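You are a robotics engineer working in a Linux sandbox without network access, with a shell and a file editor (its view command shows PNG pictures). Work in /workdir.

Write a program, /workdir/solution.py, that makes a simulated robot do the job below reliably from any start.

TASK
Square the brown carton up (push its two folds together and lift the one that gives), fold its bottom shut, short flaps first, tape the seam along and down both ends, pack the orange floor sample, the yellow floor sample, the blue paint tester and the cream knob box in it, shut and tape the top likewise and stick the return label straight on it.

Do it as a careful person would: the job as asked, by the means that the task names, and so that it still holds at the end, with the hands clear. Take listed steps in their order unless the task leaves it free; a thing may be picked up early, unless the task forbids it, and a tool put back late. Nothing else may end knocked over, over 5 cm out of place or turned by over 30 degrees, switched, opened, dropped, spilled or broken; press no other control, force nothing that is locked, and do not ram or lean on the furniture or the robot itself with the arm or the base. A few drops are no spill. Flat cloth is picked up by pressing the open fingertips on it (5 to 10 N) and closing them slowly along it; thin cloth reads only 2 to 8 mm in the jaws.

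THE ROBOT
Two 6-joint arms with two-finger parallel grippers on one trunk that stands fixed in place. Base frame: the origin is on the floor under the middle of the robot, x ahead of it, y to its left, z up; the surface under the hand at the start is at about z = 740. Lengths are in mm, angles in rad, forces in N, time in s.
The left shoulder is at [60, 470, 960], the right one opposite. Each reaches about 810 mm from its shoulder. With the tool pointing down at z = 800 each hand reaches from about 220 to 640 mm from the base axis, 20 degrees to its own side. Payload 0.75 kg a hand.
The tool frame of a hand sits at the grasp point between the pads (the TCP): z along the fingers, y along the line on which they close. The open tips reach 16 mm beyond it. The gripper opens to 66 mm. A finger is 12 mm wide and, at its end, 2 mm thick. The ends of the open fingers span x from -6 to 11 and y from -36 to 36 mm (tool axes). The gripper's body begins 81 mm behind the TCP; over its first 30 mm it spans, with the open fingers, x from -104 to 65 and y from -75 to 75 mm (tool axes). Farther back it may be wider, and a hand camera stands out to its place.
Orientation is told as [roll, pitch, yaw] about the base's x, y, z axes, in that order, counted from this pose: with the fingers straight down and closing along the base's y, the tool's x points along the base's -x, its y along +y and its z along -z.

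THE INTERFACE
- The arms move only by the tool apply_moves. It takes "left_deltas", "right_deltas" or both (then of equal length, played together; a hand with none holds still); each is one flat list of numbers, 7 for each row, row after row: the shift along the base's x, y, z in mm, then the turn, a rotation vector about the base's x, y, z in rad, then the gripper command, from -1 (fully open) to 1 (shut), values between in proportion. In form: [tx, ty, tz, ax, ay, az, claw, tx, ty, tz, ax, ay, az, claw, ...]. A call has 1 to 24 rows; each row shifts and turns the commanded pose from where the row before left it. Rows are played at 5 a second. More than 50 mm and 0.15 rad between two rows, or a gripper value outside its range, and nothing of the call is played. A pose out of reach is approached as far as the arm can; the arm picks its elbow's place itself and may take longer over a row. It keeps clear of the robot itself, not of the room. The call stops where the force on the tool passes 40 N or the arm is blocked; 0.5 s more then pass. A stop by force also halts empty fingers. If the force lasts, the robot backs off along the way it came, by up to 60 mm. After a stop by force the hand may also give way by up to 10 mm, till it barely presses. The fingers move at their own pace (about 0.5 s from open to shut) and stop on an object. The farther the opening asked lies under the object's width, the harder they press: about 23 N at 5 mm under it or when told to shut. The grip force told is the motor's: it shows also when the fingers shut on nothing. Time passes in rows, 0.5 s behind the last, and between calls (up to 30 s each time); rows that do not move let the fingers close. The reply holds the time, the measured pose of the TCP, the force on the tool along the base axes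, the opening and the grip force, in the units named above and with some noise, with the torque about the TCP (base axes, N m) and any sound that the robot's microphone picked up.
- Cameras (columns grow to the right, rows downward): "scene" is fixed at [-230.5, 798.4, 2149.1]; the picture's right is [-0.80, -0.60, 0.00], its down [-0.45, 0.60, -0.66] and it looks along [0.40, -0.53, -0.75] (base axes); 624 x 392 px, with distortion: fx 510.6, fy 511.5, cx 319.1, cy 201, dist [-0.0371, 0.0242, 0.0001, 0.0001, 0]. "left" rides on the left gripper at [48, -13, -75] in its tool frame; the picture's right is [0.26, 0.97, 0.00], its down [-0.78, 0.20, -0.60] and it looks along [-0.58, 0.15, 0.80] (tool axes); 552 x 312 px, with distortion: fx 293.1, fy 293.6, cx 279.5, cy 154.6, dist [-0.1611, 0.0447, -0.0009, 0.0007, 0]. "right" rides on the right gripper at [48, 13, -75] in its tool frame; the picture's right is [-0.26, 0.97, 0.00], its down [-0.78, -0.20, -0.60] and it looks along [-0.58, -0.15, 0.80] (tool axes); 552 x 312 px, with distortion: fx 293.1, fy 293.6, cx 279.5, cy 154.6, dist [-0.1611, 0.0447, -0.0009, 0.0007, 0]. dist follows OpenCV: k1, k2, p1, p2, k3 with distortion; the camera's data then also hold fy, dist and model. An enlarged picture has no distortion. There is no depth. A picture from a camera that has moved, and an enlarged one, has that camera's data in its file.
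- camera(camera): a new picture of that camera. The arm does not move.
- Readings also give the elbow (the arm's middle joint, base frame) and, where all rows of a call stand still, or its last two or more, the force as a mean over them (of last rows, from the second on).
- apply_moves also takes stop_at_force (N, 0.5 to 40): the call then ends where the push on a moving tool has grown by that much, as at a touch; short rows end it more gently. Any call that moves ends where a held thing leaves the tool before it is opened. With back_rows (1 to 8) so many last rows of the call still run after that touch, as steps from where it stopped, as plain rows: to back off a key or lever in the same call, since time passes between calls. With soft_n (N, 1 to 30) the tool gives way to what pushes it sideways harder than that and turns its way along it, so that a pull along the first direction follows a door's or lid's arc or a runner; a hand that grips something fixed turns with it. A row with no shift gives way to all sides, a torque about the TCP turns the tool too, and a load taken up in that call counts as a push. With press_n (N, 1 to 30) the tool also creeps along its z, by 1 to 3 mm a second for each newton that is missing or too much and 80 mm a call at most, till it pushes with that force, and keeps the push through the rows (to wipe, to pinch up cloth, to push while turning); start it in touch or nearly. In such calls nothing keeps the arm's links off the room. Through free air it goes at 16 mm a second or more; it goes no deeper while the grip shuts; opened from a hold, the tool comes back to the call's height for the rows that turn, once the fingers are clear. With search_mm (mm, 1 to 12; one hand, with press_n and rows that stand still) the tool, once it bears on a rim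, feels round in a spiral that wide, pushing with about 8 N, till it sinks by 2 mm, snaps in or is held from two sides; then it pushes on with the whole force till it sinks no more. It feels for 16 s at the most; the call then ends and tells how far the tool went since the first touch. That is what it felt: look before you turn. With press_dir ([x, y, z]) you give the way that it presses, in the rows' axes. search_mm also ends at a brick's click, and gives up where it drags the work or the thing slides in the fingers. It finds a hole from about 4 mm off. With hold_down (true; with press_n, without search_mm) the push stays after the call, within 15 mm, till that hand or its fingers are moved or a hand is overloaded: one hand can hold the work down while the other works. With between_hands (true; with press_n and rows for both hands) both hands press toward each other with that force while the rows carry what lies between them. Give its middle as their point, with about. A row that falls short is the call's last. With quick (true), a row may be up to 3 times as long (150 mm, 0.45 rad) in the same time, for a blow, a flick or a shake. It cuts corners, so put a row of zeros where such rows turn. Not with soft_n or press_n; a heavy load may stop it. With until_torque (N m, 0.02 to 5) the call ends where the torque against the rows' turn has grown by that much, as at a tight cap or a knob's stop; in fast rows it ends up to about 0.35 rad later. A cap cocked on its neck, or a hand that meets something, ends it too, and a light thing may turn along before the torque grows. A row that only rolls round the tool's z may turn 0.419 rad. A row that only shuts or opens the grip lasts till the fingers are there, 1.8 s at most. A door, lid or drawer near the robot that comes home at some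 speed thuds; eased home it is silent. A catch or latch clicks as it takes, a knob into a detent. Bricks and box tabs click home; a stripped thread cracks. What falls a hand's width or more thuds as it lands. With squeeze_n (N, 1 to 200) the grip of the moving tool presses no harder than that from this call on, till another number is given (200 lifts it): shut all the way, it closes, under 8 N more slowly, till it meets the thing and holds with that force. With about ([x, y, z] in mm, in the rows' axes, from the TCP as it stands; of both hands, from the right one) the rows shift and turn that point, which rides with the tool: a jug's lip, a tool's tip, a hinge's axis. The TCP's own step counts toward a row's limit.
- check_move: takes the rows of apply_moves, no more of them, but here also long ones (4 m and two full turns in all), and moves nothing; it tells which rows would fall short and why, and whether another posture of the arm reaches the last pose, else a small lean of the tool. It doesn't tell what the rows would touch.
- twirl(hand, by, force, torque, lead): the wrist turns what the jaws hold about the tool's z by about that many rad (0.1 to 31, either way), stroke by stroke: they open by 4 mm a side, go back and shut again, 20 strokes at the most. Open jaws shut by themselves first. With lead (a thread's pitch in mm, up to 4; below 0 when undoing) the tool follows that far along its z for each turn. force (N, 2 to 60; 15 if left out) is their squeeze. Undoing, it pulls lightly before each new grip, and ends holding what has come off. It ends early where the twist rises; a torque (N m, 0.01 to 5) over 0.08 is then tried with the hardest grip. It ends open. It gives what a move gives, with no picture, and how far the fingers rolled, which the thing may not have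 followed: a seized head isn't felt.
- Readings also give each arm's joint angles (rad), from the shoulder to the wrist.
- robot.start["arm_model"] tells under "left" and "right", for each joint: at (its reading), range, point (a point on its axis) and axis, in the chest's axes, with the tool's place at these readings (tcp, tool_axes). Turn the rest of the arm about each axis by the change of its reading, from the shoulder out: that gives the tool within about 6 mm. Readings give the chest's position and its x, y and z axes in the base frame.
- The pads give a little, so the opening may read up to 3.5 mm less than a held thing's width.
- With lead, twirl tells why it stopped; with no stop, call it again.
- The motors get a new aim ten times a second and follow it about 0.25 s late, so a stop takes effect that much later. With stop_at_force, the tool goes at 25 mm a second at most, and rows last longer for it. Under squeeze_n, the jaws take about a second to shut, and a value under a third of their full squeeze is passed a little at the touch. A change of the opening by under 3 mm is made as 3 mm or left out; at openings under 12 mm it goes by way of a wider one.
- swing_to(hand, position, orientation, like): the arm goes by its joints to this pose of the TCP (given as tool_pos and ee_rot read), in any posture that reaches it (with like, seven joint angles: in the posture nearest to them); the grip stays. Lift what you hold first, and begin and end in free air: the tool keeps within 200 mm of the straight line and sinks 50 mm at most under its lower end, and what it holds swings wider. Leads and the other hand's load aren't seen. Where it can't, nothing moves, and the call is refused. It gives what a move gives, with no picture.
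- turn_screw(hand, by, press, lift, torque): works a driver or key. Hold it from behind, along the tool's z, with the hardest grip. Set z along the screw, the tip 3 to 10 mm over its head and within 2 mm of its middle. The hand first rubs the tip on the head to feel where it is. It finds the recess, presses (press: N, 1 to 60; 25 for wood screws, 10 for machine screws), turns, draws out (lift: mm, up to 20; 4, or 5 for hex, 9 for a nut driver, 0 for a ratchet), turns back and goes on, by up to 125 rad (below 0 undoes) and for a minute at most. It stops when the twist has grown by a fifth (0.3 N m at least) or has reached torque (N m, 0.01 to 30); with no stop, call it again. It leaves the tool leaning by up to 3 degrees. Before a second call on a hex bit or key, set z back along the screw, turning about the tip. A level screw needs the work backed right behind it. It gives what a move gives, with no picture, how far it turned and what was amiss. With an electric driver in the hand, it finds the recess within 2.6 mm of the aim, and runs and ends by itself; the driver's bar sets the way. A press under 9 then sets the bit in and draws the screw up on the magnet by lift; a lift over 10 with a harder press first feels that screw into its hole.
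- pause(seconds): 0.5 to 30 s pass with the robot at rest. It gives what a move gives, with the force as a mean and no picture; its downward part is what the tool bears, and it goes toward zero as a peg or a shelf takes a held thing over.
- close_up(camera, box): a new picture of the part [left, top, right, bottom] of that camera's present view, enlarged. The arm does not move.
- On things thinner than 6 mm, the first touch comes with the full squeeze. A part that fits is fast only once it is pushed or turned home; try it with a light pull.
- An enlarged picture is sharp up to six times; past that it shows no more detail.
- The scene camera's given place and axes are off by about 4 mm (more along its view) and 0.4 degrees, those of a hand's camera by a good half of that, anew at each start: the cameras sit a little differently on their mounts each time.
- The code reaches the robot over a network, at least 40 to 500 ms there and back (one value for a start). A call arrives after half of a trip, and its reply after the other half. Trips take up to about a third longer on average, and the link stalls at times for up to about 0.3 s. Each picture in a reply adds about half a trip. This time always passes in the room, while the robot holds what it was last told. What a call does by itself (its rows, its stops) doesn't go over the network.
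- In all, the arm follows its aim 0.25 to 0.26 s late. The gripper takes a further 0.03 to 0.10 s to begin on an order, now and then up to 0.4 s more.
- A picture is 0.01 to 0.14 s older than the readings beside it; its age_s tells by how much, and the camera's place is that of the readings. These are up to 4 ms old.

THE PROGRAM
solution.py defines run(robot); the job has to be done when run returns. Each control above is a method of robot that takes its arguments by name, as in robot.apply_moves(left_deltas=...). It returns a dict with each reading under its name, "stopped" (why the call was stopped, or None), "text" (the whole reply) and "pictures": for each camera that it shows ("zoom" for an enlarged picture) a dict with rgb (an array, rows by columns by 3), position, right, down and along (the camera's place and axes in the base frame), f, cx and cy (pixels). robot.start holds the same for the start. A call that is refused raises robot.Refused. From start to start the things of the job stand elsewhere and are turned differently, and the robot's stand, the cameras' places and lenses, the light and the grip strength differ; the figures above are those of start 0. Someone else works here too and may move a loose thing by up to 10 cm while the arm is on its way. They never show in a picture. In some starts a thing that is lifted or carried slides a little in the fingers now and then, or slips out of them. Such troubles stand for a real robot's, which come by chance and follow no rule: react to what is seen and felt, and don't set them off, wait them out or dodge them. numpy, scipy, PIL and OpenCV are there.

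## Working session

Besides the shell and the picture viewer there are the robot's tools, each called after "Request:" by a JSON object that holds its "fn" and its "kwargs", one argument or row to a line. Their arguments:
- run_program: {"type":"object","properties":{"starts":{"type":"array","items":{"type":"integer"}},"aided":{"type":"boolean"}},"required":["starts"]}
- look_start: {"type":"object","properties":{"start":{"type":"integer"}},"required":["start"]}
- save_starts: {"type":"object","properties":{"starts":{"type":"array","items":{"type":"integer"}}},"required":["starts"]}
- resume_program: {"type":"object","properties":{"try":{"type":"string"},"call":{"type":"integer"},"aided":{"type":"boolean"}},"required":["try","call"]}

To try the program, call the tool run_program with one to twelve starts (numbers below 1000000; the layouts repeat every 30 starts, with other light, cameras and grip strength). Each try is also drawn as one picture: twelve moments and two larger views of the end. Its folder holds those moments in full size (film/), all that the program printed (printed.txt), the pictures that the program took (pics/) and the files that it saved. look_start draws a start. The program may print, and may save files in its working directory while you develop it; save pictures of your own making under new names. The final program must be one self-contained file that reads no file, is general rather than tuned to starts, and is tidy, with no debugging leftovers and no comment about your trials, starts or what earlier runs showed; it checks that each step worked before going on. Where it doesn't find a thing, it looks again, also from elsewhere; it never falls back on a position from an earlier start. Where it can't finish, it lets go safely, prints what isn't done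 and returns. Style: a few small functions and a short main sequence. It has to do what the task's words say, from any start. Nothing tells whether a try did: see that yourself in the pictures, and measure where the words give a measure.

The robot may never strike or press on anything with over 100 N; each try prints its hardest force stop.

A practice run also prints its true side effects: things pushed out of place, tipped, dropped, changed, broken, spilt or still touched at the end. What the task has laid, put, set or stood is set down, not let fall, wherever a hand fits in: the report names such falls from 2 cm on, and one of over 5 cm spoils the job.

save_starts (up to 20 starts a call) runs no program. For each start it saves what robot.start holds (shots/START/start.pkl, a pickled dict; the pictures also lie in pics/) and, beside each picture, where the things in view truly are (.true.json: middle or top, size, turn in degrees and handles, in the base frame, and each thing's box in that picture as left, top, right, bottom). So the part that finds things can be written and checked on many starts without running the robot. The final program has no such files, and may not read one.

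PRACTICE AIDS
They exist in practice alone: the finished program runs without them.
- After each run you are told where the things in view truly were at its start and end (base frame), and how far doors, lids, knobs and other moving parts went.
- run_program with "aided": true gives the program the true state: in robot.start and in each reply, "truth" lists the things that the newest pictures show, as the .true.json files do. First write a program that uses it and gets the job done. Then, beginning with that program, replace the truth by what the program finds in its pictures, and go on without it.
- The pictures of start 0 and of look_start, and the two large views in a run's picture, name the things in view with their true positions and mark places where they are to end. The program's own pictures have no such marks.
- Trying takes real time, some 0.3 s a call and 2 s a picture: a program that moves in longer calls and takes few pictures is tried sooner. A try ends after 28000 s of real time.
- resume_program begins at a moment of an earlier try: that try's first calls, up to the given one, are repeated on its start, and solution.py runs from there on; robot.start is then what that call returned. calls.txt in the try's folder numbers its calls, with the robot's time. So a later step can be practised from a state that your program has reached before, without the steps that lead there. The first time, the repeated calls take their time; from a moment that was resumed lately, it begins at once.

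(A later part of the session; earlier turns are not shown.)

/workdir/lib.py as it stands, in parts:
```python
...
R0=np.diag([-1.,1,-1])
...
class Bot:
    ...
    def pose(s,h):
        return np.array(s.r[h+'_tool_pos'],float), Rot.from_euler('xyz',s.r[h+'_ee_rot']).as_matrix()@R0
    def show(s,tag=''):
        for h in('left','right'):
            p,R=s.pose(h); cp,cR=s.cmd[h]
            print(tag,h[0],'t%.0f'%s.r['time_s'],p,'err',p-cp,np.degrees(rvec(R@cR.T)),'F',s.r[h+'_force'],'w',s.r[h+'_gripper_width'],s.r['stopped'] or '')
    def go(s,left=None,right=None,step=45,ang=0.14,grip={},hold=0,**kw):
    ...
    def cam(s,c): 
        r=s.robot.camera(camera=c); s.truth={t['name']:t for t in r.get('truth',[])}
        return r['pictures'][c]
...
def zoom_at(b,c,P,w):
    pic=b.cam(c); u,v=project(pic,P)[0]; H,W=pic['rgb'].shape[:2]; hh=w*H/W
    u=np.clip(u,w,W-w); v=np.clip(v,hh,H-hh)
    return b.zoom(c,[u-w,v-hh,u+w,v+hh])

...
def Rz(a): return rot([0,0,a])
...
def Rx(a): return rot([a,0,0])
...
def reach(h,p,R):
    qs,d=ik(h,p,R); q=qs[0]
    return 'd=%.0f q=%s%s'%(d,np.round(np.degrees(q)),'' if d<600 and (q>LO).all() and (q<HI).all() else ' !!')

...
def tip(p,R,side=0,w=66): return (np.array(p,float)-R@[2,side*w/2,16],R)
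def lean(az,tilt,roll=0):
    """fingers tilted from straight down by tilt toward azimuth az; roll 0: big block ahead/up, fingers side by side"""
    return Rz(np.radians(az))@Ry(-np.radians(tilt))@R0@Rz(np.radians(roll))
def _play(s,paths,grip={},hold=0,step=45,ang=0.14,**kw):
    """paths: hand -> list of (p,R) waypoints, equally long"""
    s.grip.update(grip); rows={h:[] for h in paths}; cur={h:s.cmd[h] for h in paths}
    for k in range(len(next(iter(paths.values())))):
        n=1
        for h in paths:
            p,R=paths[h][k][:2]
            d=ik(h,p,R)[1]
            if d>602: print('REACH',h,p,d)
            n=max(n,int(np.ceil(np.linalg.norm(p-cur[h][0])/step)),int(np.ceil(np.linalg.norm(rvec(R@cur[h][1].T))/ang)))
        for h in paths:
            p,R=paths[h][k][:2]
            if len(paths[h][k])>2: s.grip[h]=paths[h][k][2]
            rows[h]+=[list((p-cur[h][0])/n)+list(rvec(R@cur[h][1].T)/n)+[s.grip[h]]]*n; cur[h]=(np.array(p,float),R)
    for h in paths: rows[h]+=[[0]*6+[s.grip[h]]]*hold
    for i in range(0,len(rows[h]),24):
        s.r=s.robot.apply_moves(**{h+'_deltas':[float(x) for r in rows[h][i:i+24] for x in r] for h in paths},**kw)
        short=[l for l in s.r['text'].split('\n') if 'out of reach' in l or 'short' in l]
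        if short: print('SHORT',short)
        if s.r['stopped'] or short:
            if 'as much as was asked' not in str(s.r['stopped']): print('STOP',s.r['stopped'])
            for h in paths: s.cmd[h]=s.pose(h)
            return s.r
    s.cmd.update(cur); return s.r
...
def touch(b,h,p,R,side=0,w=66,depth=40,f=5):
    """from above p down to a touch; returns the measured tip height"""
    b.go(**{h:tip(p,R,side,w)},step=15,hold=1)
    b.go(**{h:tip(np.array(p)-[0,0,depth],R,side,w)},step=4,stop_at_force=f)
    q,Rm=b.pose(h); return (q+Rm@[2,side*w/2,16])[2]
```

```bash
cd /workdir; for d in runs/*; do echo $d $(ls $d/pics 2>/dev/null | wc -l); done; ls runs/002*/pics runs/003*/pics runs/001*/pics; cat tmp/sheet.py
```

```text
runs/003_start5 16
runs/004_start14 8
runs/005_start20 8
runs/006_start20 26
runs/007_start20 42
runs/008_start20 30
runs/009_start20 26
runs/010_start20 24
runs/011_start20 16
runs/012_start20 26
runs/013_start20 14
runs/014_start20 14
runs/015_start20 14
runs/016_start20 6
runs/003_start5/pics:
000_left.json
000_left.png
000_right.json
000_right.png
000_scene.json
000_scene.png
001_zoom.json
001_zoom.png
002_zoom.json
002_zoom.png
003_zoom.json
003_zoom.png
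004_zoom.json
004_zoom.png
006_scene.json
006_scene.png
import sys,cv2,glob,numpy as np
# sheet.py out cols width files...
out,cols,w=sys.argv[1],int(sys.argv[2]),int(sys.argv[3]); fs=sys.argv[4:]
ims=[]
for f in fs:
    im=cv2.imread(f); h=int(w*0.628); s=min(w/im.shape[1],h/im.shape[0])
    im=cv2.resize(im,None,fx=s,fy=s,interpolation=cv2.INTER_CUBIC if s>1 else cv2.INTER_AREA)
    c=np.zeros((h,w,3),np.uint8); c[:min(h,im.shape[0]),:min(w,im.shape[1])]=im[:h,:w]
    cv2.putText(c,f.split('/')[-1][:-4],(4,14),0,0.5,(0,255,0),1); ims.append(c)
while len(ims)%cols: ims.append(np.zeros_like(ims[0]))
cv2.imwrite(out,np.vstack([np.hstack(ims[i:i+cols]) for i in range(0,len(ims),cols)]))ls: cannot access 'runs/002*/pics': No such file or directory
ls: cannot access 'runs/001*/pics': No such file or directory
```

```bash
cd /workdir; ls runs/005_start20/pics runs/006_start20/pics runs/007_start20/pics | grep png | tr '\n' ' '; python3 tmp/sheet.py tmp/a.png 3 520 runs/006_start20/pics/*zoom.png runs/005_start20/pics/*zoom.png
```

```text
000_left.png 000_right.png 000_scene.png 002_scene.png 000_left.png 000_right.png 000_scene.png 002_scene.png 003_zoom.png 004_zoom.png 005_zoom.png 006_zoom.png 008_right.png 010_right.png 012_right.png 015_right.png 017_right.png 000_left.png 000_right.png 000_scene.png 006_right.png 007_zoom.png 011_right.png 012_zoom.png 017_right.png 018_zoom.png 023_right.png 024_zoom.png 029_right.png 030_zoom.png 034_right.png 035_zoom.png 040_right.png 041_zoom.png 045_right.png 046_zoom.png 050_left.png 051_zoom.png [ WARN:0@0.047] global loadsave.cpp:275 findDecoder imread_('runs/005_start20/pics/*zoom.png'): can't open/read file: check file path/integrity
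Traceback (most recent call last):
  File "/workdir/tmp/sheet.py", line 6, in <module>
    im=cv2.imread(f); h=int(w*0.628); s=min(w/im.shape[1],h/im.shape[0])
                                              ^^^^^^^^
AttributeError: 'NoneType' object has no attribute 'shape'
```

View /workdir/tmp/a.png

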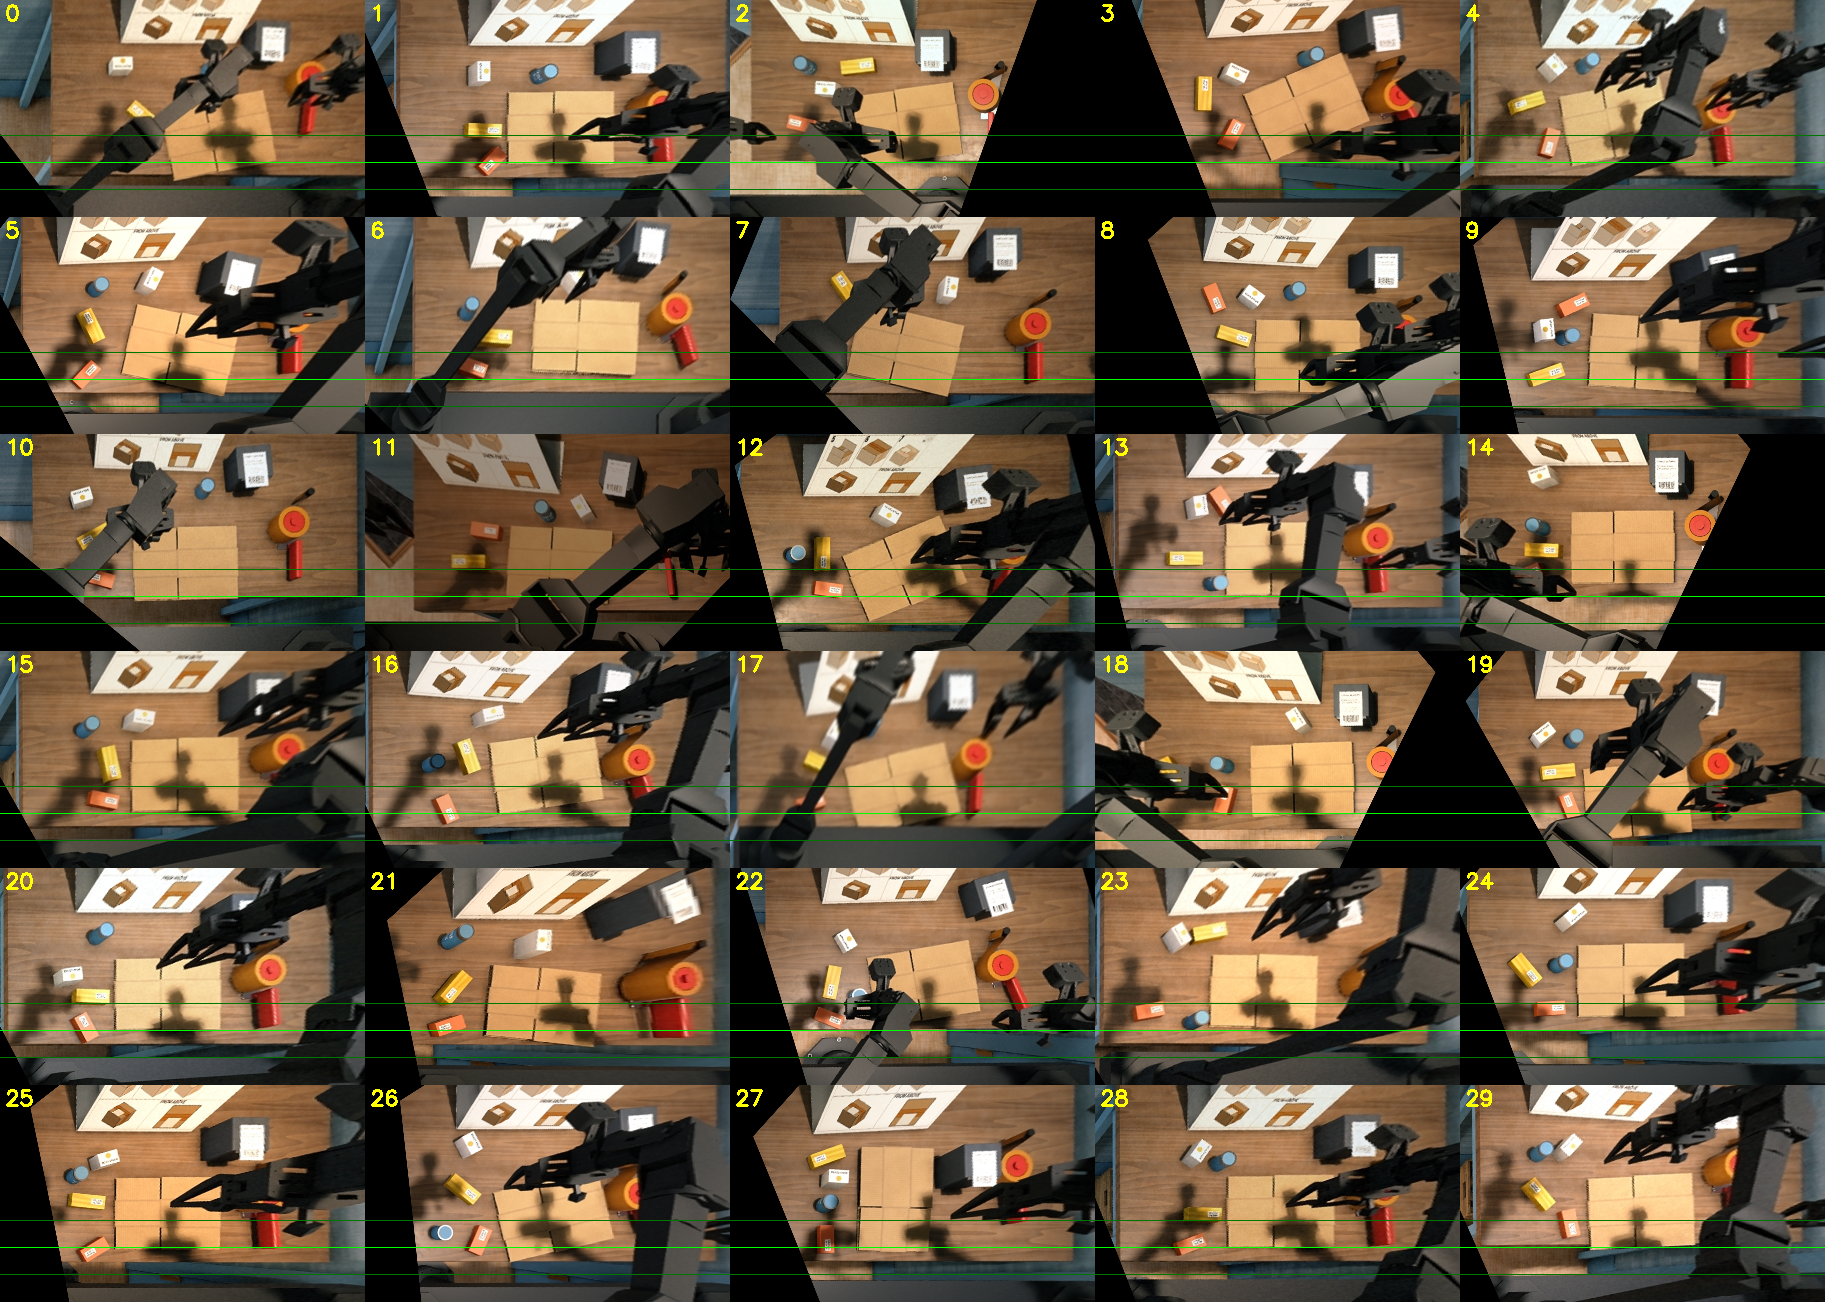

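```bash
cd /workdir; python3 tmp/sheet.py tmp/a.png 3 520 runs/007_start20/pics/{006_right,007_zoom,012_zoom,018_zoom,024_zoom,030_zoom,035_zoom,041_zoom,046_zoom}.png
```

```text
(no output)
```

View /workdir/tmp/a.png

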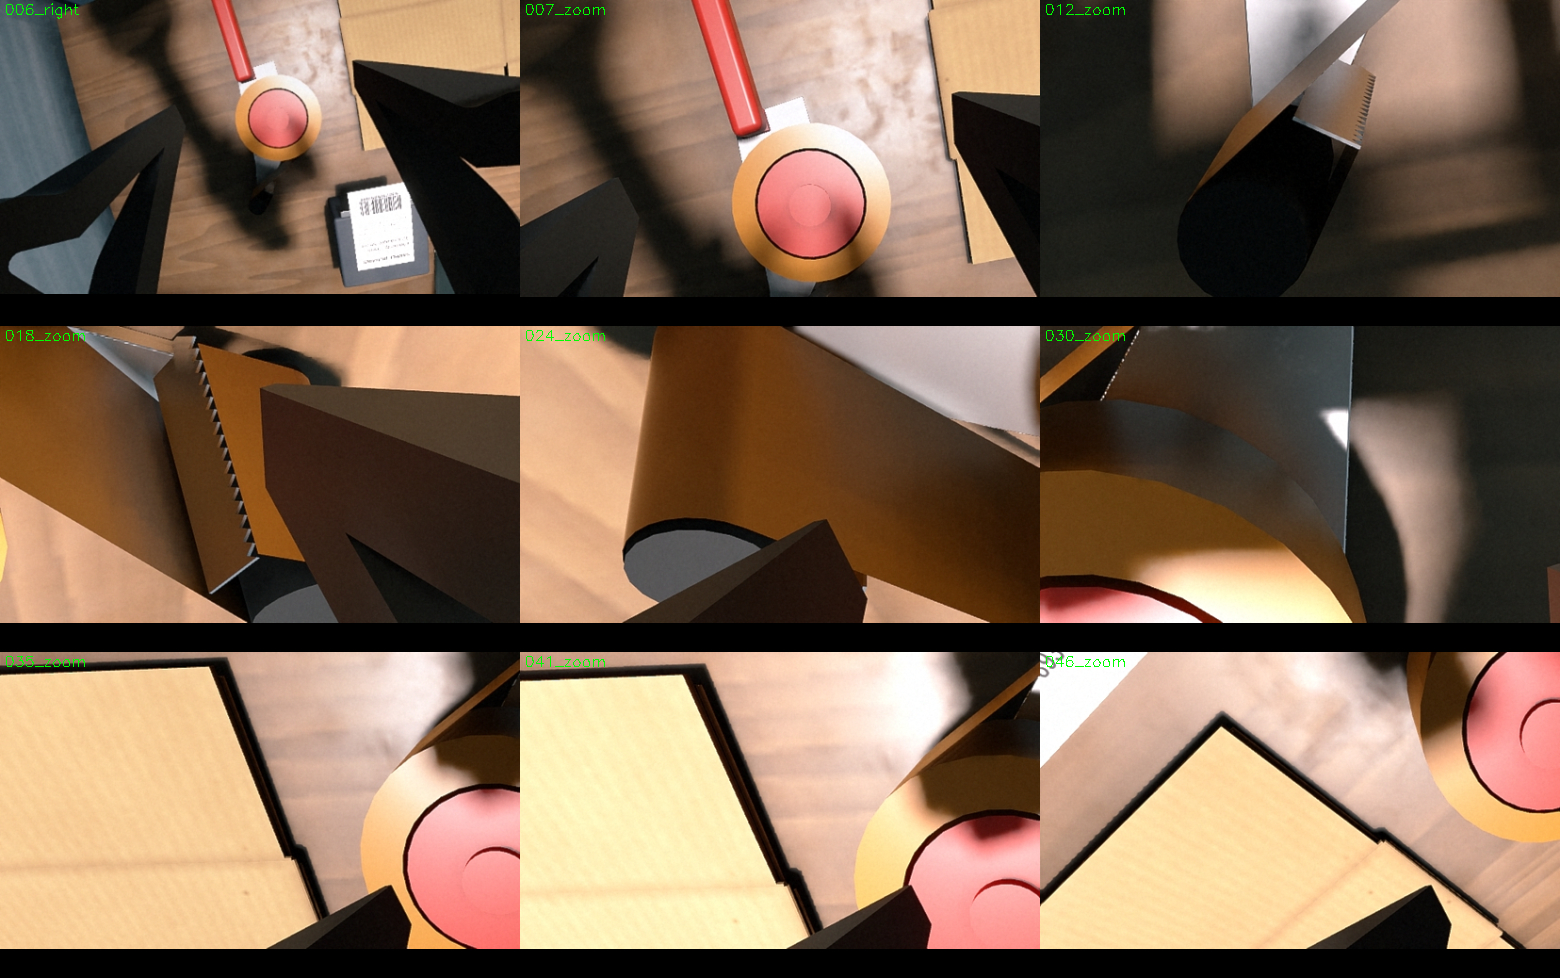

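```bash
cd /workdir; cat >> lib.py <<'EOF'
def gun(b,c='scene'):
    b.cam(c); g=b.truth.get('red tape gun')
    print('gun',g and {k:g[k] for k in g if k not in('name','box')},[n for n in b.truth if 'tape' in n and 'gun' not in n])
EOF
cat > solution.py <<'EOF'
import sys,os,pickle
sys.path.insert(0,'/workdir')
from lib import *
def run(robot):
    b=Bot(robot)
    G=Rz(np.radians(5)); g0=np.array([452,-318,740.])
    R=lean(5,0,0); p=g0+G@[-60,-17,14]
    b.go(left=([330,250,1050],R0))
    b.go(right=tip(p+[0,0,110],R),grip={'right':-0.6}); b.go(right=tip(p+[0,0,60],R),step=15,hold=2); b.cam('right')
    b.go(right=tip(p,R),step=10,hold=2); b.show('down',['right']); b.cam('right')
    b.go(right=tip(p,R),grip={'right':1},hold=4); b.show('grip',['right']); gun(b); b.cam('right')
    b.go(right=tip(p+[0,0,100],R),step=10,hold=3); b.show('up',['right']); gun(b); b.cam('right')
    b.go(right=tip(p+[0,0,250],R),step=20,hold=3); b.show('up',['right']); gun(b); zoom_at(b,'scene',p+[50,0,250],90)
    b.r=robot.pause(seconds=10); gun(b); print(b.r['text'])
EOF
```

```text
(no output)
```

Request:
{"fn": "run_program", "kwargs": {
  "starts": [20],
  "aided": true
}}

```text
start 20: the program ran to its end; ended at 27 s after 18 calls; force stops 0; side effects: tape gun is still touched; picture: runs/017_start20/film.png
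truly, at the start (base frame, mm): brown carton middle [428.0, 70.0, 742.0], turned -90.0 degrees; orange floor sample middle [304.0, 298.0, 750.0], turned 29.0 degrees; brown carton inside top [383.0, 70.0, 823.0], turned -90.0 degrees; yellow floor sample middle [416.0, 275.0, 750.0], turned -92.0 degrees; blue paint tester middle [637.0, 248.0, 760.0], turned 18.0 degrees; cream knob box middle [484.0, 366.0, 759.0], turned -83.0 degrees; return label middle [648.0, -200.0, 815.0], turned -90.0 degrees; brown carton back bottom flap middle [337.0, -90.0, 751.0], turned to 0.0 degrees (shut 90.0, open 0.0); brown carton front bottom flap middle [337.0, 70.0, 742.0], turned to 0.0 degrees (shut 90.0, open 0.0); brown carton back wall middle [428.0, -90.0, 751.0], turned to 178.0 degrees (shut 90.0, open 0.0); brown carton left bottom flap middle [341.0, 100.0, 748.0], turned to 0.0 degrees (shut 90.0, open 0.0); brown carton left wall middle [428.0, 100.0, 748.0], turned to 2.0 degrees (shut 90.0, open 0.0); brown carton left top flap middle [515.0, 100.0, 748.0], turned to 0.0 degrees (shut 90.0, open 0.0); brown carton back top flap middle [519.0, -90.0, 751.0], turned to 0.0 degrees (shut 90.0, open 0.0); brown carton front top flap middle [519.0, 70.0, 742.0], turned to 0.0 degrees (shut 90.0, open 0.0); red tape gun middle [452.0, -318.0, 769.0], turned 5.0 degrees
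truly, at the end (base frame, mm): brown carton middle [428.0, 70.0, 742.0], turned -90.0 degrees; orange floor sample middle [304.0, 298.0, 750.0], turned 29.0 degrees; brown carton inside top [383.0, 70.0, 823.0], turned -90.0 degrees; yellow floor sample middle [416.0, 275.0, 750.0], turned -92.0 degrees; blue paint tester middle [637.0, 248.0, 760.0], turned 18.0 degrees; cream knob box middle [484.0, 366.0, 759.0], turned -83.0 degrees; return label middle [648.0, -200.0, 815.0], turned -90.0 degrees; red tape gun middle [440.0, -320.0, 970.0], turned 6.0 degrees; brown carton left bottom flap middle [341.0, 100.0, 748.0], turned to 0.0 degrees (shut 90.0, open 0.0); brown carton right wall middle [428.0, -120.0, 745.0], turned to 2.0 degrees (shut 90.0, open 0.0); brown carton left wall middle [428.0, 100.0, 748.0], turned to 2.0 degrees (shut 90.0, open 0.0); brown carton front bottom flap middle [337.0, 70.0, 742.0], turned to 0.0 degrees (shut 90.0, open 0.0); brown carton back wall middle [428.0, -90.0, 751.0], turned to 178.0 degrees (shut 90.0, open 0.0); brown carton back bottom flap middle [337.0, -90.0, 751.0], turned to 0.0 degrees (shut 90.0, open 0.0); brown carton right top flap middle [515.0, -120.0, 745.0], turned to -0.0 degrees (shut 90.0, open 0.0); brown carton back top flap middle [519.0, -90.0, 751.0], turned to 0.0 degrees (shut 90.0, open 0.0)
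truly, parts that move: brown carton back bottom flap turns from 90 (shut) to 0 (open) degrees: 0 at the start, 0 to 0 on the way, 0 at the end; brown carton front bottom flap turns from 90 (shut) to 0 (open) degrees: 0 at the start, 0 to 0 on the way, 0 at the end; brown carton back wall turns from 90 (shut) to 0 (open) degrees: 178 at the start, 178 to 178 on the way, 178 at the end; brown carton left bottom flap turns from 90 (shut) to 0 (open) degrees: 0 at the start, 0 to 0 on the way, 0 at the end; brown carton left wall turns from 90 (shut) to 0 (open) degrees: 2 at the start, 2 to 2 on the way, 2 at the end; brown carton left top flap turns from 90 (shut) to 0 (open) degrees: 0 at the start, 0 to 0 on the way, 0 at the end; brown carton back top flap turns from 90 (shut) to 0 (open) degrees: 0 at the start, 0 to 0 on the way, 0 at the end; brown carton front top flap turns from 90 (shut) to 0 (open) degrees: 0 at the start, 0 to 0 on the way, 0 at the end
down r [ 394.9 -341.3  778.5] err [-0.8 -1.3  8.5] [ 0.8 -0.3 -0.3] F [0.0, -0.2, 2.4] w 53.0 
grip r [ 394.9 -341.3  778.2] err [-0.8 -1.3  8.2] [ 0.8 -0.4 -0.2] F [1.7, -0.2, 7.9] w 21.7 
gun {'centre': [452.0, -319.0, 769.0], 'size': [307.0, 125.0, 58.0], 'yaw': 6.0, 'tilt': 0, 'foot_top_z': [740.0, 798.0], 'handles': [[360.0, -345.0, 769.0]]} []
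up r [ 387.  -343.5  863.6] err [-8.7 -3.5 -6.4] [-0.   2.3 -0.1] F [1.5, 0.0, -7.9] w 21.7 
gun {'centre': [438.0, -321.0, 828.0], 'size': [307.0, 125.0, 58.0], 'yaw': 6.0, 'tilt': 25, 'foot_top_z': [737.0, 919.0], 'handles': [[356.0, -348.0, 867.0]]} []
up r [ 392.5 -341.1 1011.5] err [-3.2 -1.1 -8.5] [-0.   2.4 -0.1] F [1.6, 0.1, -7.8] w 21.7 
gun {'centre': [439.0, -320.0, 967.0], 'size': [307.0, 125.0, 58.0], 'yaw': 6.0, 'tilt': 34, 'foot_top_z': [858.0, 1077.0], 'handles': [[364.0, -345.0, 1019.0]]} []
gun {'centre': [440.0, -320.0, 970.0], 'size': [307.0, 125.0, 58.0], 'yaw': 6.0, 'tilt': 33, 'foot_top_z': [862.0, 1079.0], 'handles': [[365.0, -345.0, 1022.0]]} []
time_s: 26.5
left_tool_pos: [331.8, 248.6, 1052.5]
left_ee_rot: [0.0, 0.0, -0.002]
left_force: [-0.5, 1.4, 0.0]
left_mean force: [-1.07, 1.01, -0.6]
left_torque: [-0.03, -0.02, -0.04]
left_gripper_width: 66.0
left_grip_force: 0.0
left_joint angles: [0.684, -0.03, 0.0, 1.632, 0.0, 1.539, 0.681]
left_elbow: [98.9, 437.9, 1262.1]
right_tool_pos: [393.1, -340.9, 1014.6]
right_ee_rot: [0.005, 0.033, 0.086]
right_force: [2.2, 1.4, -5.7]
right_mean force: [1.8, 0.59, -6.51]
right_torque: [-0.07, 0.2, -0.01]
right_gripper_width: 21.7
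right_grip_force: 33.6
right_joint angles: [0.361, 0.024, 0.0, 1.695, 0.014, 1.456, 0.272]
right_elbow: [123.0, -445.9, 1257.9]
chest position: [0.3, 0.0, 959.9]
chest axes: [[1.0, 0.0, -0.0001], [0.0, 1.0, 0.0], [0.0001, 0.0, 1.0]]
```

```bash
cd /workdir; cat > tmp/v.sh <<'EOF'
#!/bin/bash
# v.sh run cols width pattern...  -> tmp/a.png
d=$(ls -d /workdir/runs/$1*); c=$2; w=$3; shift 3; f=""
for p in "$@"; do f="$f $(ls $d/$p)"; done
python3 /workdir/tmp/sheet.py /workdir/tmp/a.png $c $w $f
EOF
chmod +x tmp/v.sh; tmp/v.sh 017 3 520 'pics/0[01][1-9]_right.png' 'pics/*zoom.png' 'film/11*'
```

```text
(no output)
```

View /workdir/tmp/a.png

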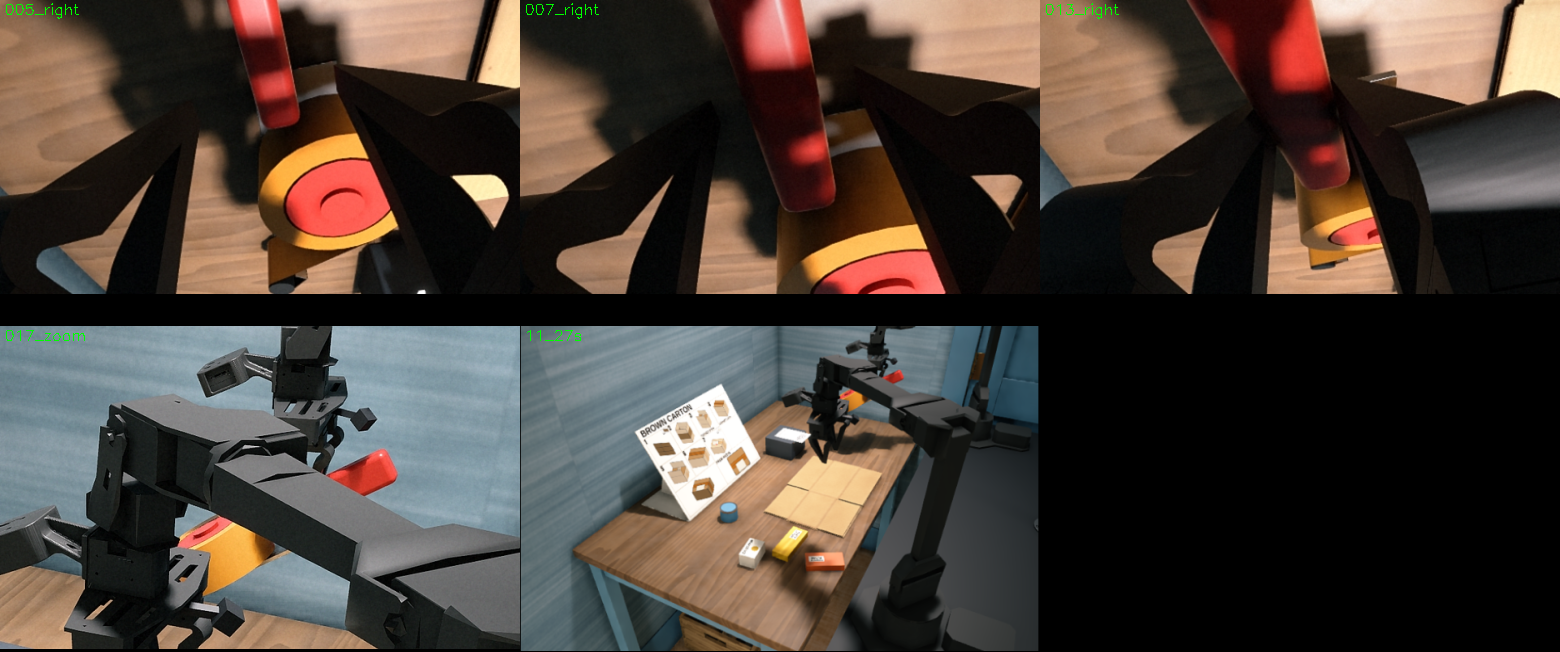

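```bash
cd /workdir; python3 -c "
from lib import *
for az in (0,20,45):
  for p in ([420,-150,940],[420,0,940],[420,100,940]):
    print(az,p,reach('right',p,lean(az,57,180)))
"; cat runs/017_start20/calls.txt | cut -c1-100
```

```text
0 [420, -150, 940] d=384 q=[ 59.  15. 113. -77.  47. -66.]
0 [420, 0, 940] d=516 q=[ 68.  38.  75. -64.  60. -82.]
0 [420, 100, 940] d=608 q=[  71.   70.   11.  -54.   79. -107.] !!
20 [420, -150, 940] d=343 q=[ 52.   9. 122. -97.  27. -63.]
20 [420, 0, 940] d=468 q=[ 64.  29.  90. -72.  38. -84.]
20 [420, 100, 940] d=558 q=[  68.   47.   57.  -58.   48. -102.]
45 [420, -150, 940] d=327 q=[ 40.   7. 126. 155.  10.  22.]
45 [420, 0, 940] d=436 q=[ 56.  24.  99. -86.   9. -88.]
45 [420, 100, 940] d=520 q=[  62.   38.   73.  -49.   19. -124.]
1 1.2 s apply_moves
2 3.5 s apply_moves
3 5.3 s apply_moves
4 5.3 s camera
5 7.5 s apply_moves
6 7.6 s camera
7 9.4 s apply_moves
8 9.4 s camera
9 9.5 s camera
10 12.7 s apply_moves
11 12.8 s camera
12 12.9 s camera
13 15.7 s apply_moves
14 15.7 s camera
15 15.8 s camera
16 15.9 s close_up
17 26.5 s pause
18 26.5 s camera
```

```bash
cd /workdir; cat > solution.py <<'EOF'
import sys,os,pickle
sys.path.insert(0,'/workdir')
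from lib import *
def run(robot):
    b=Bot(robot)
    R=lean(0,57,180)
    b.go(left=tip([430,130,790],lean(-60,30)),right=([400,-300,1060],lean(5,0,0)))
    z1=touch(b,'left',[430,130,775],lean(-60,30)); b.go(left=tip([430,130,z1-10],lean(-60,30)),step=6,hold=2)
    b.play({'right':[([400,-260,1060],lean(5,0,a)) for a in(-40,-80,-120)]+[([420,-220,1040],lean(0,30,-150)),([428,-210,1020],R)]},hold=3); b.show('hang',['right']); gun(b); b.cam('right')
    b.go(right=([428,-210,930],R),step=4,stop_at_force=5); b.show('touch',['right']); gun(b)
    p=b.pose('right')[0]
    b.go(right=([428,-210,p[2]-5],R),step=4,hold=2); b.show('press',['right']); gun(b); zoom_at(b,'scene',[428,-150,780],70)
    for y in(-180,-150,-120,-90):
        b.go(right=([428,y,p[2]-5],R),step=6,hold=2); b.show('roll',['right']); gun(b); print(b.r['right_torque'])
    zoom_at(b,'scene',[428,-120,780],70); b.cam('right'); b.cam('left')
    b.go(right=([428,-90,p[2]+50],R),step=6,hold=2); b.show('lift',['right']); gun(b); zoom_at(b,'scene',[428,-120,780],70); b.cam('left'); print(b.r['text'][-300:])
EOF
sed -i 's/p,R=paths\[h\]\[k\]\[:2\]/p,R=paths[h][k][:2]; p=np.array(p,float)/' lib.py
```

```text
(no output)
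```

Request:
{"fn": "resume_program", "kwargs": {
  "try": "runs/017_start20",
  "call": 18,
  "aided": true
}}

```text
start 20: the program ran to its end; ended at 58 s after 31 calls; force stops 0; side effects: tape gun is still touched; picture: runs/018_start20/film.png
truly, at the start (base frame, mm): brown carton middle [428.0, 70.0, 742.0], turned -90.0 degrees; orange floor sample middle [304.0, 298.0, 750.0], turned 29.0 degrees; brown carton inside top [383.0, 70.0, 823.0], turned -90.0 degrees; yellow floor sample middle [416.0, 275.0, 750.0], turned -92.0 degrees; blue paint tester middle [637.0, 248.0, 760.0], turned 18.0 degrees; cream knob box middle [484.0, 366.0, 759.0], turned -83.0 degrees; return label middle [648.0, -200.0, 815.0], turned -90.0 degrees; brown carton back bottom flap middle [337.0, -90.0, 751.0], turned to 0.0 degrees (shut 90.0, open 0.0); brown carton front bottom flap middle [337.0, 70.0, 742.0], turned to 0.0 degrees (shut 90.0, open 0.0); brown carton back wall middle [428.0, -90.0, 751.0], turned to 178.0 degrees (shut 90.0, open 0.0); brown carton left bottom flap middle [341.0, 100.0, 748.0], turned to 0.0 degrees (shut 90.0, open 0.0); brown carton left wall middle [428.0, 100.0, 748.0], turned to 2.0 degrees (shut 90.0, open 0.0); brown carton left top flap middle [515.0, 100.0, 748.0], turned to 0.0 degrees (shut 90.0, open 0.0); brown carton back top flap middle [519.0, -90.0, 751.0], turned to 0.0 degrees (shut 90.0, open 0.0); brown carton front top flap middle [519.0, 70.0, 742.0], turned to 0.0 degrees (shut 90.0, open 0.0); red tape gun middle [452.0, -318.0, 769.0], turned 5.0 degrees
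truly, at the end (base frame, mm): brown carton middle [436.0, 65.0, 742.0], turned -91.0 degrees; orange floor sample middle [304.0, 298.0, 750.0], turned 29.0 degrees; brown carton inside top [392.0, 66.0, 823.0], turned -91.0 degrees; yellow floor sample middle [416.0, 275.0, 750.0], turned -92.0 degrees; blue paint tester middle [637.0, 248.0, 760.0], turned 18.0 degrees; cream knob box middle [484.0, 366.0, 759.0], turned -83.0 degrees; return label middle [648.0, -200.0, 815.0], turned -90.0 degrees; brown carton left wall middle [437.0, 95.0, 748.0], turned to 2.0 degrees (shut 90.0, open 0.0); red tape gun middle [437.0, -113.0, 936.0], turned -119.0 degrees; brown carton left bottom flap middle [350.0, 97.0, 748.0], turned to 0.0 degrees (shut 90.0, open 0.0); brown carton left top flap middle [525.0, 93.0, 748.0], turned to 0.0 degrees (shut 90.0, open 0.0); brown carton front bottom flap middle [345.0, 67.0, 742.0], turned to 0.0 degrees (shut 90.0, open 0.0); brown carton front top flap middle [528.0, 62.0, 742.0], turned to 0.1 degrees (shut 90.0, open 0.0); brown carton back wall middle [433.0, -95.0, 751.0], turned to 178.0 degrees (shut 90.0, open 0.0); brown carton back bottom flap middle [341.0, -93.0, 751.0], turned to 0.0 degrees (shut 90.0, open 0.0); brown carton back top flap middle [524.0, -97.0, 751.0], turned to 0.0 degrees (shut 90.0, open 0.0)
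truly, parts that move: brown carton back bottom flap turns from 90 (shut) to 0 (open) degrees: 0 at the start, 0 to 0 on the way, 0 at the end; brown carton front bottom flap turns from 90 (shut) to 0 (open) degrees: 0 at the start, 0 to 0 on the way, 0 at the end; brown carton back wall turns from 90 (shut) to 0 (open) degrees: 178 at the start, 178 to 178 on the way, 178 at the end; brown carton left bottom flap turns from 90 (shut) to 0 (open) degrees: 0 at the start, 0 to 0 on the way, 0 at the end; brown carton left wall turns from 90 (shut) to 0 (open) degrees: 2 at the start, 2 to 2 on the way, 2 at the end; brown carton left top flap turns from 90 (shut) to 0 (open) degrees: 0 at the start, 0 to 0 on the way, 0 at the end; brown carton back top flap turns from 90 (shut) to 0 (open) degrees: 0 at the start, 0 to 0 on the way, 0 at the end; brown carton front top flap turns from 90 (shut) to 0 (open) degrees: 0 at the start, 0 to 0.1 on the way, 0.1 at the end
hang r [ 429.  -211.  1013.4] err [ 1.  -1.  -6.6] [-1.3  3.6 -1.3] F [4.9, 5.6, -4.6] w 21.7 
gun {'centre': [436.0, -233.0, 949.0], 'size': [307.0, 125.0, 58.0], 'yaw': -150.0, 'tilt': 86, 'foot_top_z': [791.0, 1107.0], 'handles': [[443.0, -212.0, 1041.0]]} []
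touch r [ 427.5 -212.2  971.7] err [0. 0. 0.] [0. 0. 0.] F [0.3, -0.8, -0.2] w 21.7 STOP
gun {'centre': [436.0, -232.0, 907.0], 'size': [307.0, 125.0, 58.0], 'yaw': -167.0, 'tilt': 87, 'foot_top_z': [752.0, 1063.0], 'handles': [[441.0, -214.0, 1000.0]]} []
press r [ 428.3 -209.5  971.7] err [0.3 0.5 5. ] [-0.1  0.2  0.2] F [0.0, 0.5, 2.2] w 21.7 
gun {'centre': [440.0, -229.0, 907.0], 'size': [307.0, 125.0, 58.0], 'yaw': -121.0, 'tilt': 89, 'foot_top_z': [752.0, 1063.0], 'handles': [[441.0, -210.0, 1001.0]]} []
roll r [ 428.4 -182.3  971.1] err [ 0.4 -2.3  4.4] [-0.7  0.1  0.5] F [-2.0, -5.7, 3.4] w 21.7 
gun {'centre': [440.0, -203.0, 908.0], 'size': [307.0, 125.0, 58.0], 'yaw': -108.0, 'tilt': 89, 'foot_top_z': [752.0, 1063.0], 'handles': [[441.0, -183.0, 1000.0]]} []
[0.18, -0.01, 0.12]
roll r [ 429.4 -153.5  970.9] err [ 1.4 -3.5  4.2] [-0.6  0.1  0.4] F [-1.6, -4.6, 2.4] w 21.7 
gun {'centre': [441.0, -174.0, 908.0], 'size': [307.0, 125.0, 58.0], 'yaw': -109.0, 'tilt': 89, 'foot_top_z': [752.0, 1063.0], 'handles': [[442.0, -154.0, 1000.0]]} []
[0.23, -0.12, 0.09]
roll r [ 429.5 -122.7  971.3] err [ 1.5 -2.7  4.6] [-0.7 -0.   0.4] F [-2.1, -6.2, 2.8] w 21.7 
gun {'centre': [441.0, -143.0, 908.0], 'size': [307.0, 125.0, 58.0], 'yaw': -108.0, 'tilt': 89, 'foot_top_z': [752.0, 1063.0], 'handles': [[442.0, -123.0, 1001.0]]} []
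[0.21, -0.06, 0.11]
roll r [429.9 -92.4 971.1] err [ 1.9 -2.4  4.4] [-0.7 -0.   0.5] F [-2.0, -5.9, 2.5] w 21.7 
gun {'centre': [442.0, -113.0, 908.0], 'size': [307.0, 125.0, 58.0], 'yaw': -106.0, 'tilt': 89, 'foot_top_z': [752.0, 1063.0], 'handles': [[442.0, -93.0, 1001.0]]} []
[0.18, -0.09, 0.11]
lift r [427.3 -89.8 999.2] err [ -0.7   0.2 -22.5] [-3.2  1.7  0.5] F [1.1, 0.4, -8.3] w 21.7 
gun {'centre': [437.0, -114.0, 936.0], 'size': [307.0, 125.0, 58.0], 'yaw': -119.0, 'tilt': 88, 'foot_top_z': [777.0, 1095.0], 'handles': [[441.0, -89.0, 1028.0]]} []

right_grip_force: 32.8
right_joint angles: [1.086, 0.339, 0.0, 1.607, -1.079, 0.993, -1.555]
right_elbow: [133.0, -332.1, 1223.2]
right joints allow a turn about the tool's z of: [4.538, -1.396]
chest position: [0.3, 0.0, 959.9]
chest axes: [[1.0, 0.0, -0.0001], [0.0, 1.0, 0.0], [0.0001, 0.0, 1.0]]
```

```bash
cd /workdir; ls runs/018*/pics | grep png | tr '\n' ' '; tmp/v.sh 018 3 560 'pics/*zoom.png' 'pics/*[1-9]_right.png' 'pics/*[1-9]_left.png' 'film/11*'
```

```text
022_scene.png 031_scene.png 032_right.png 034_scene.png 036_scene.png 037_scene.png 038_zoom.png 040_scene.png 042_scene.png 044_scene.png 046_scene.png 047_scene.png 048_zoom.png 049_right.png 050_left.png 052_scene.png 053_scene.png 054_zoom.png 055_left.png 
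```

View /workdir/tmp/a.png

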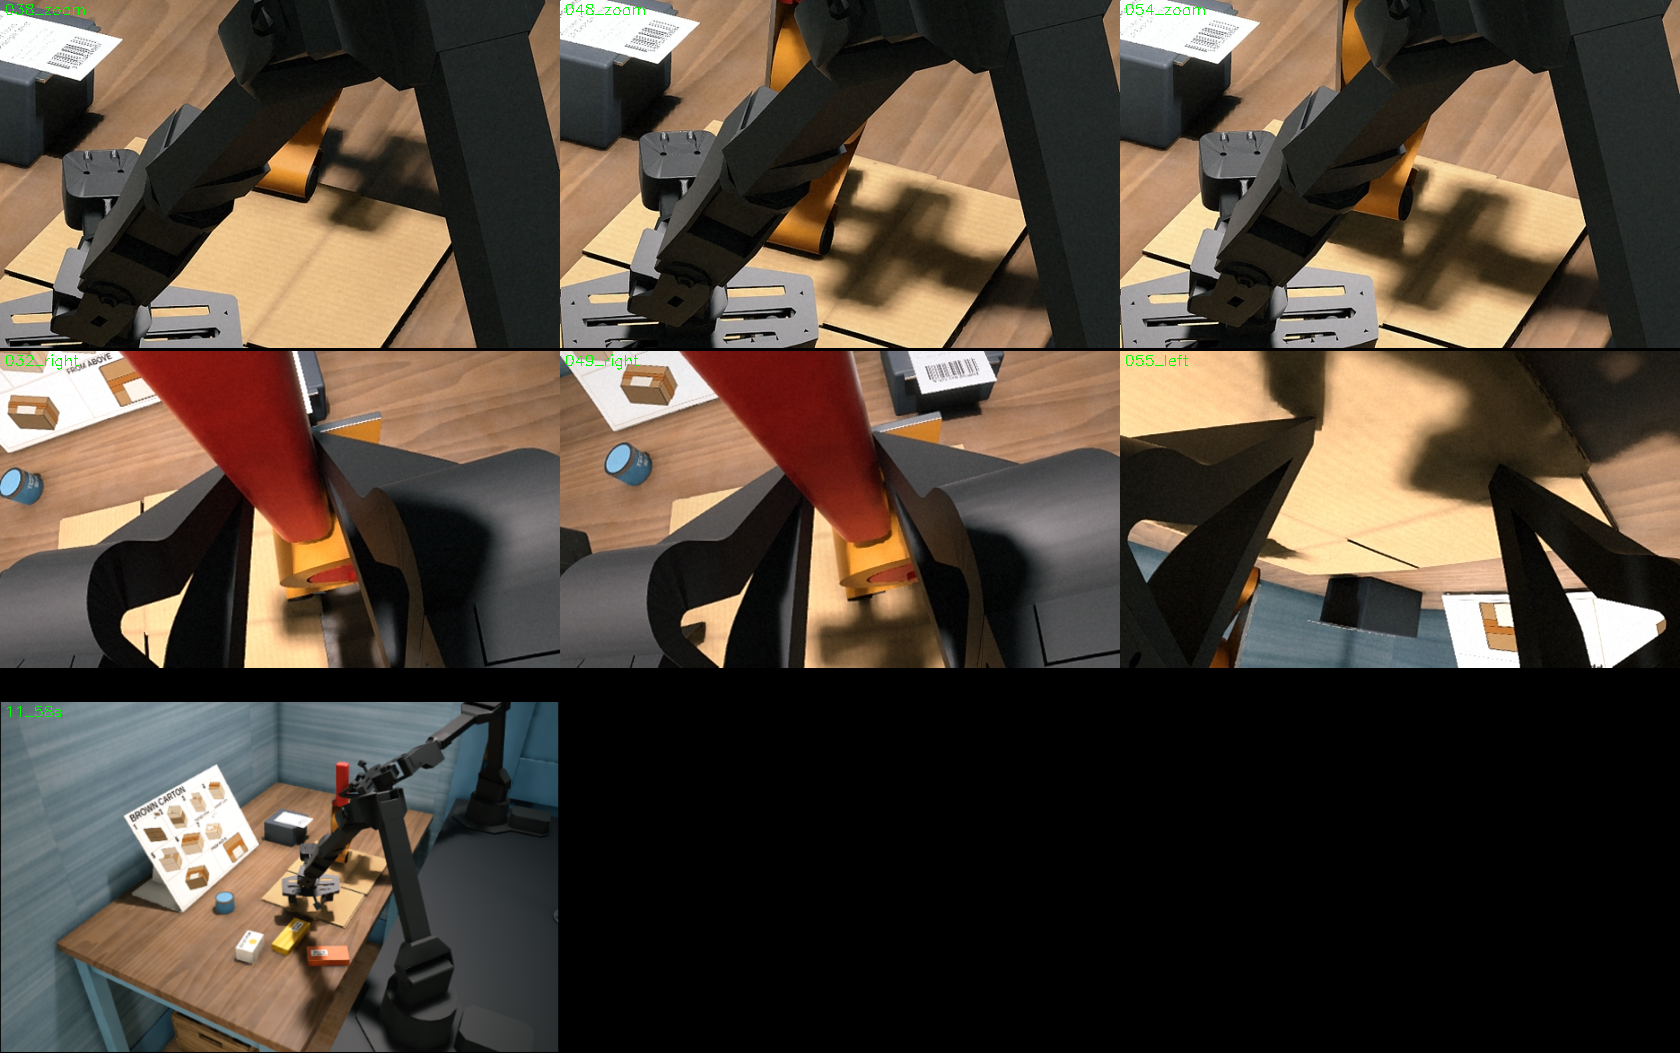

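```bash
cd /workdir; cat > solution.py <<'EOF'
import sys,os,pickle
sys.path.insert(0,'/workdir')
from lib import *
def run(robot):
    b=Bot(robot); b.grip['right']=1
    R=lean(0,57,180); off=np.array([0,-33,207.])
    def at(y,z,a=0): Q=Rx(np.radians(a)); return (np.array([428,y,z+12])+Q@off,Q@R)
    for a,dz in ((0,-14),(25,-12),(-25,-12)):
        b.go(right=at(-170,800,a),step=15,hold=1)
        b.go(right=at(-170,752+dz,a),step=5,hold=3); b.show('press %d'%a,['right']); gun(b)
        b.go(right=at(-70,752+dz,a),step=6,hold=2); b.show('roll',['right']); print(b.r['right_torque'],[l for l in b.r['text'].split('\n') if 'sound' in l or 'hear' in l])
        b.go(right=at(-70,820,a),step=8,hold=2); b.show('lift',['right']); gun(b); zoom_at(b,'scene',[428,-120,780],70)
EOF
```

```text
(no output)
```

Request:
{"fn": "resume_program", "kwargs": {
  "try": "runs/018_start20",
  "call": 55,
  "aided": true
}}

```text
refused: call: 1 to 49 in that try
```

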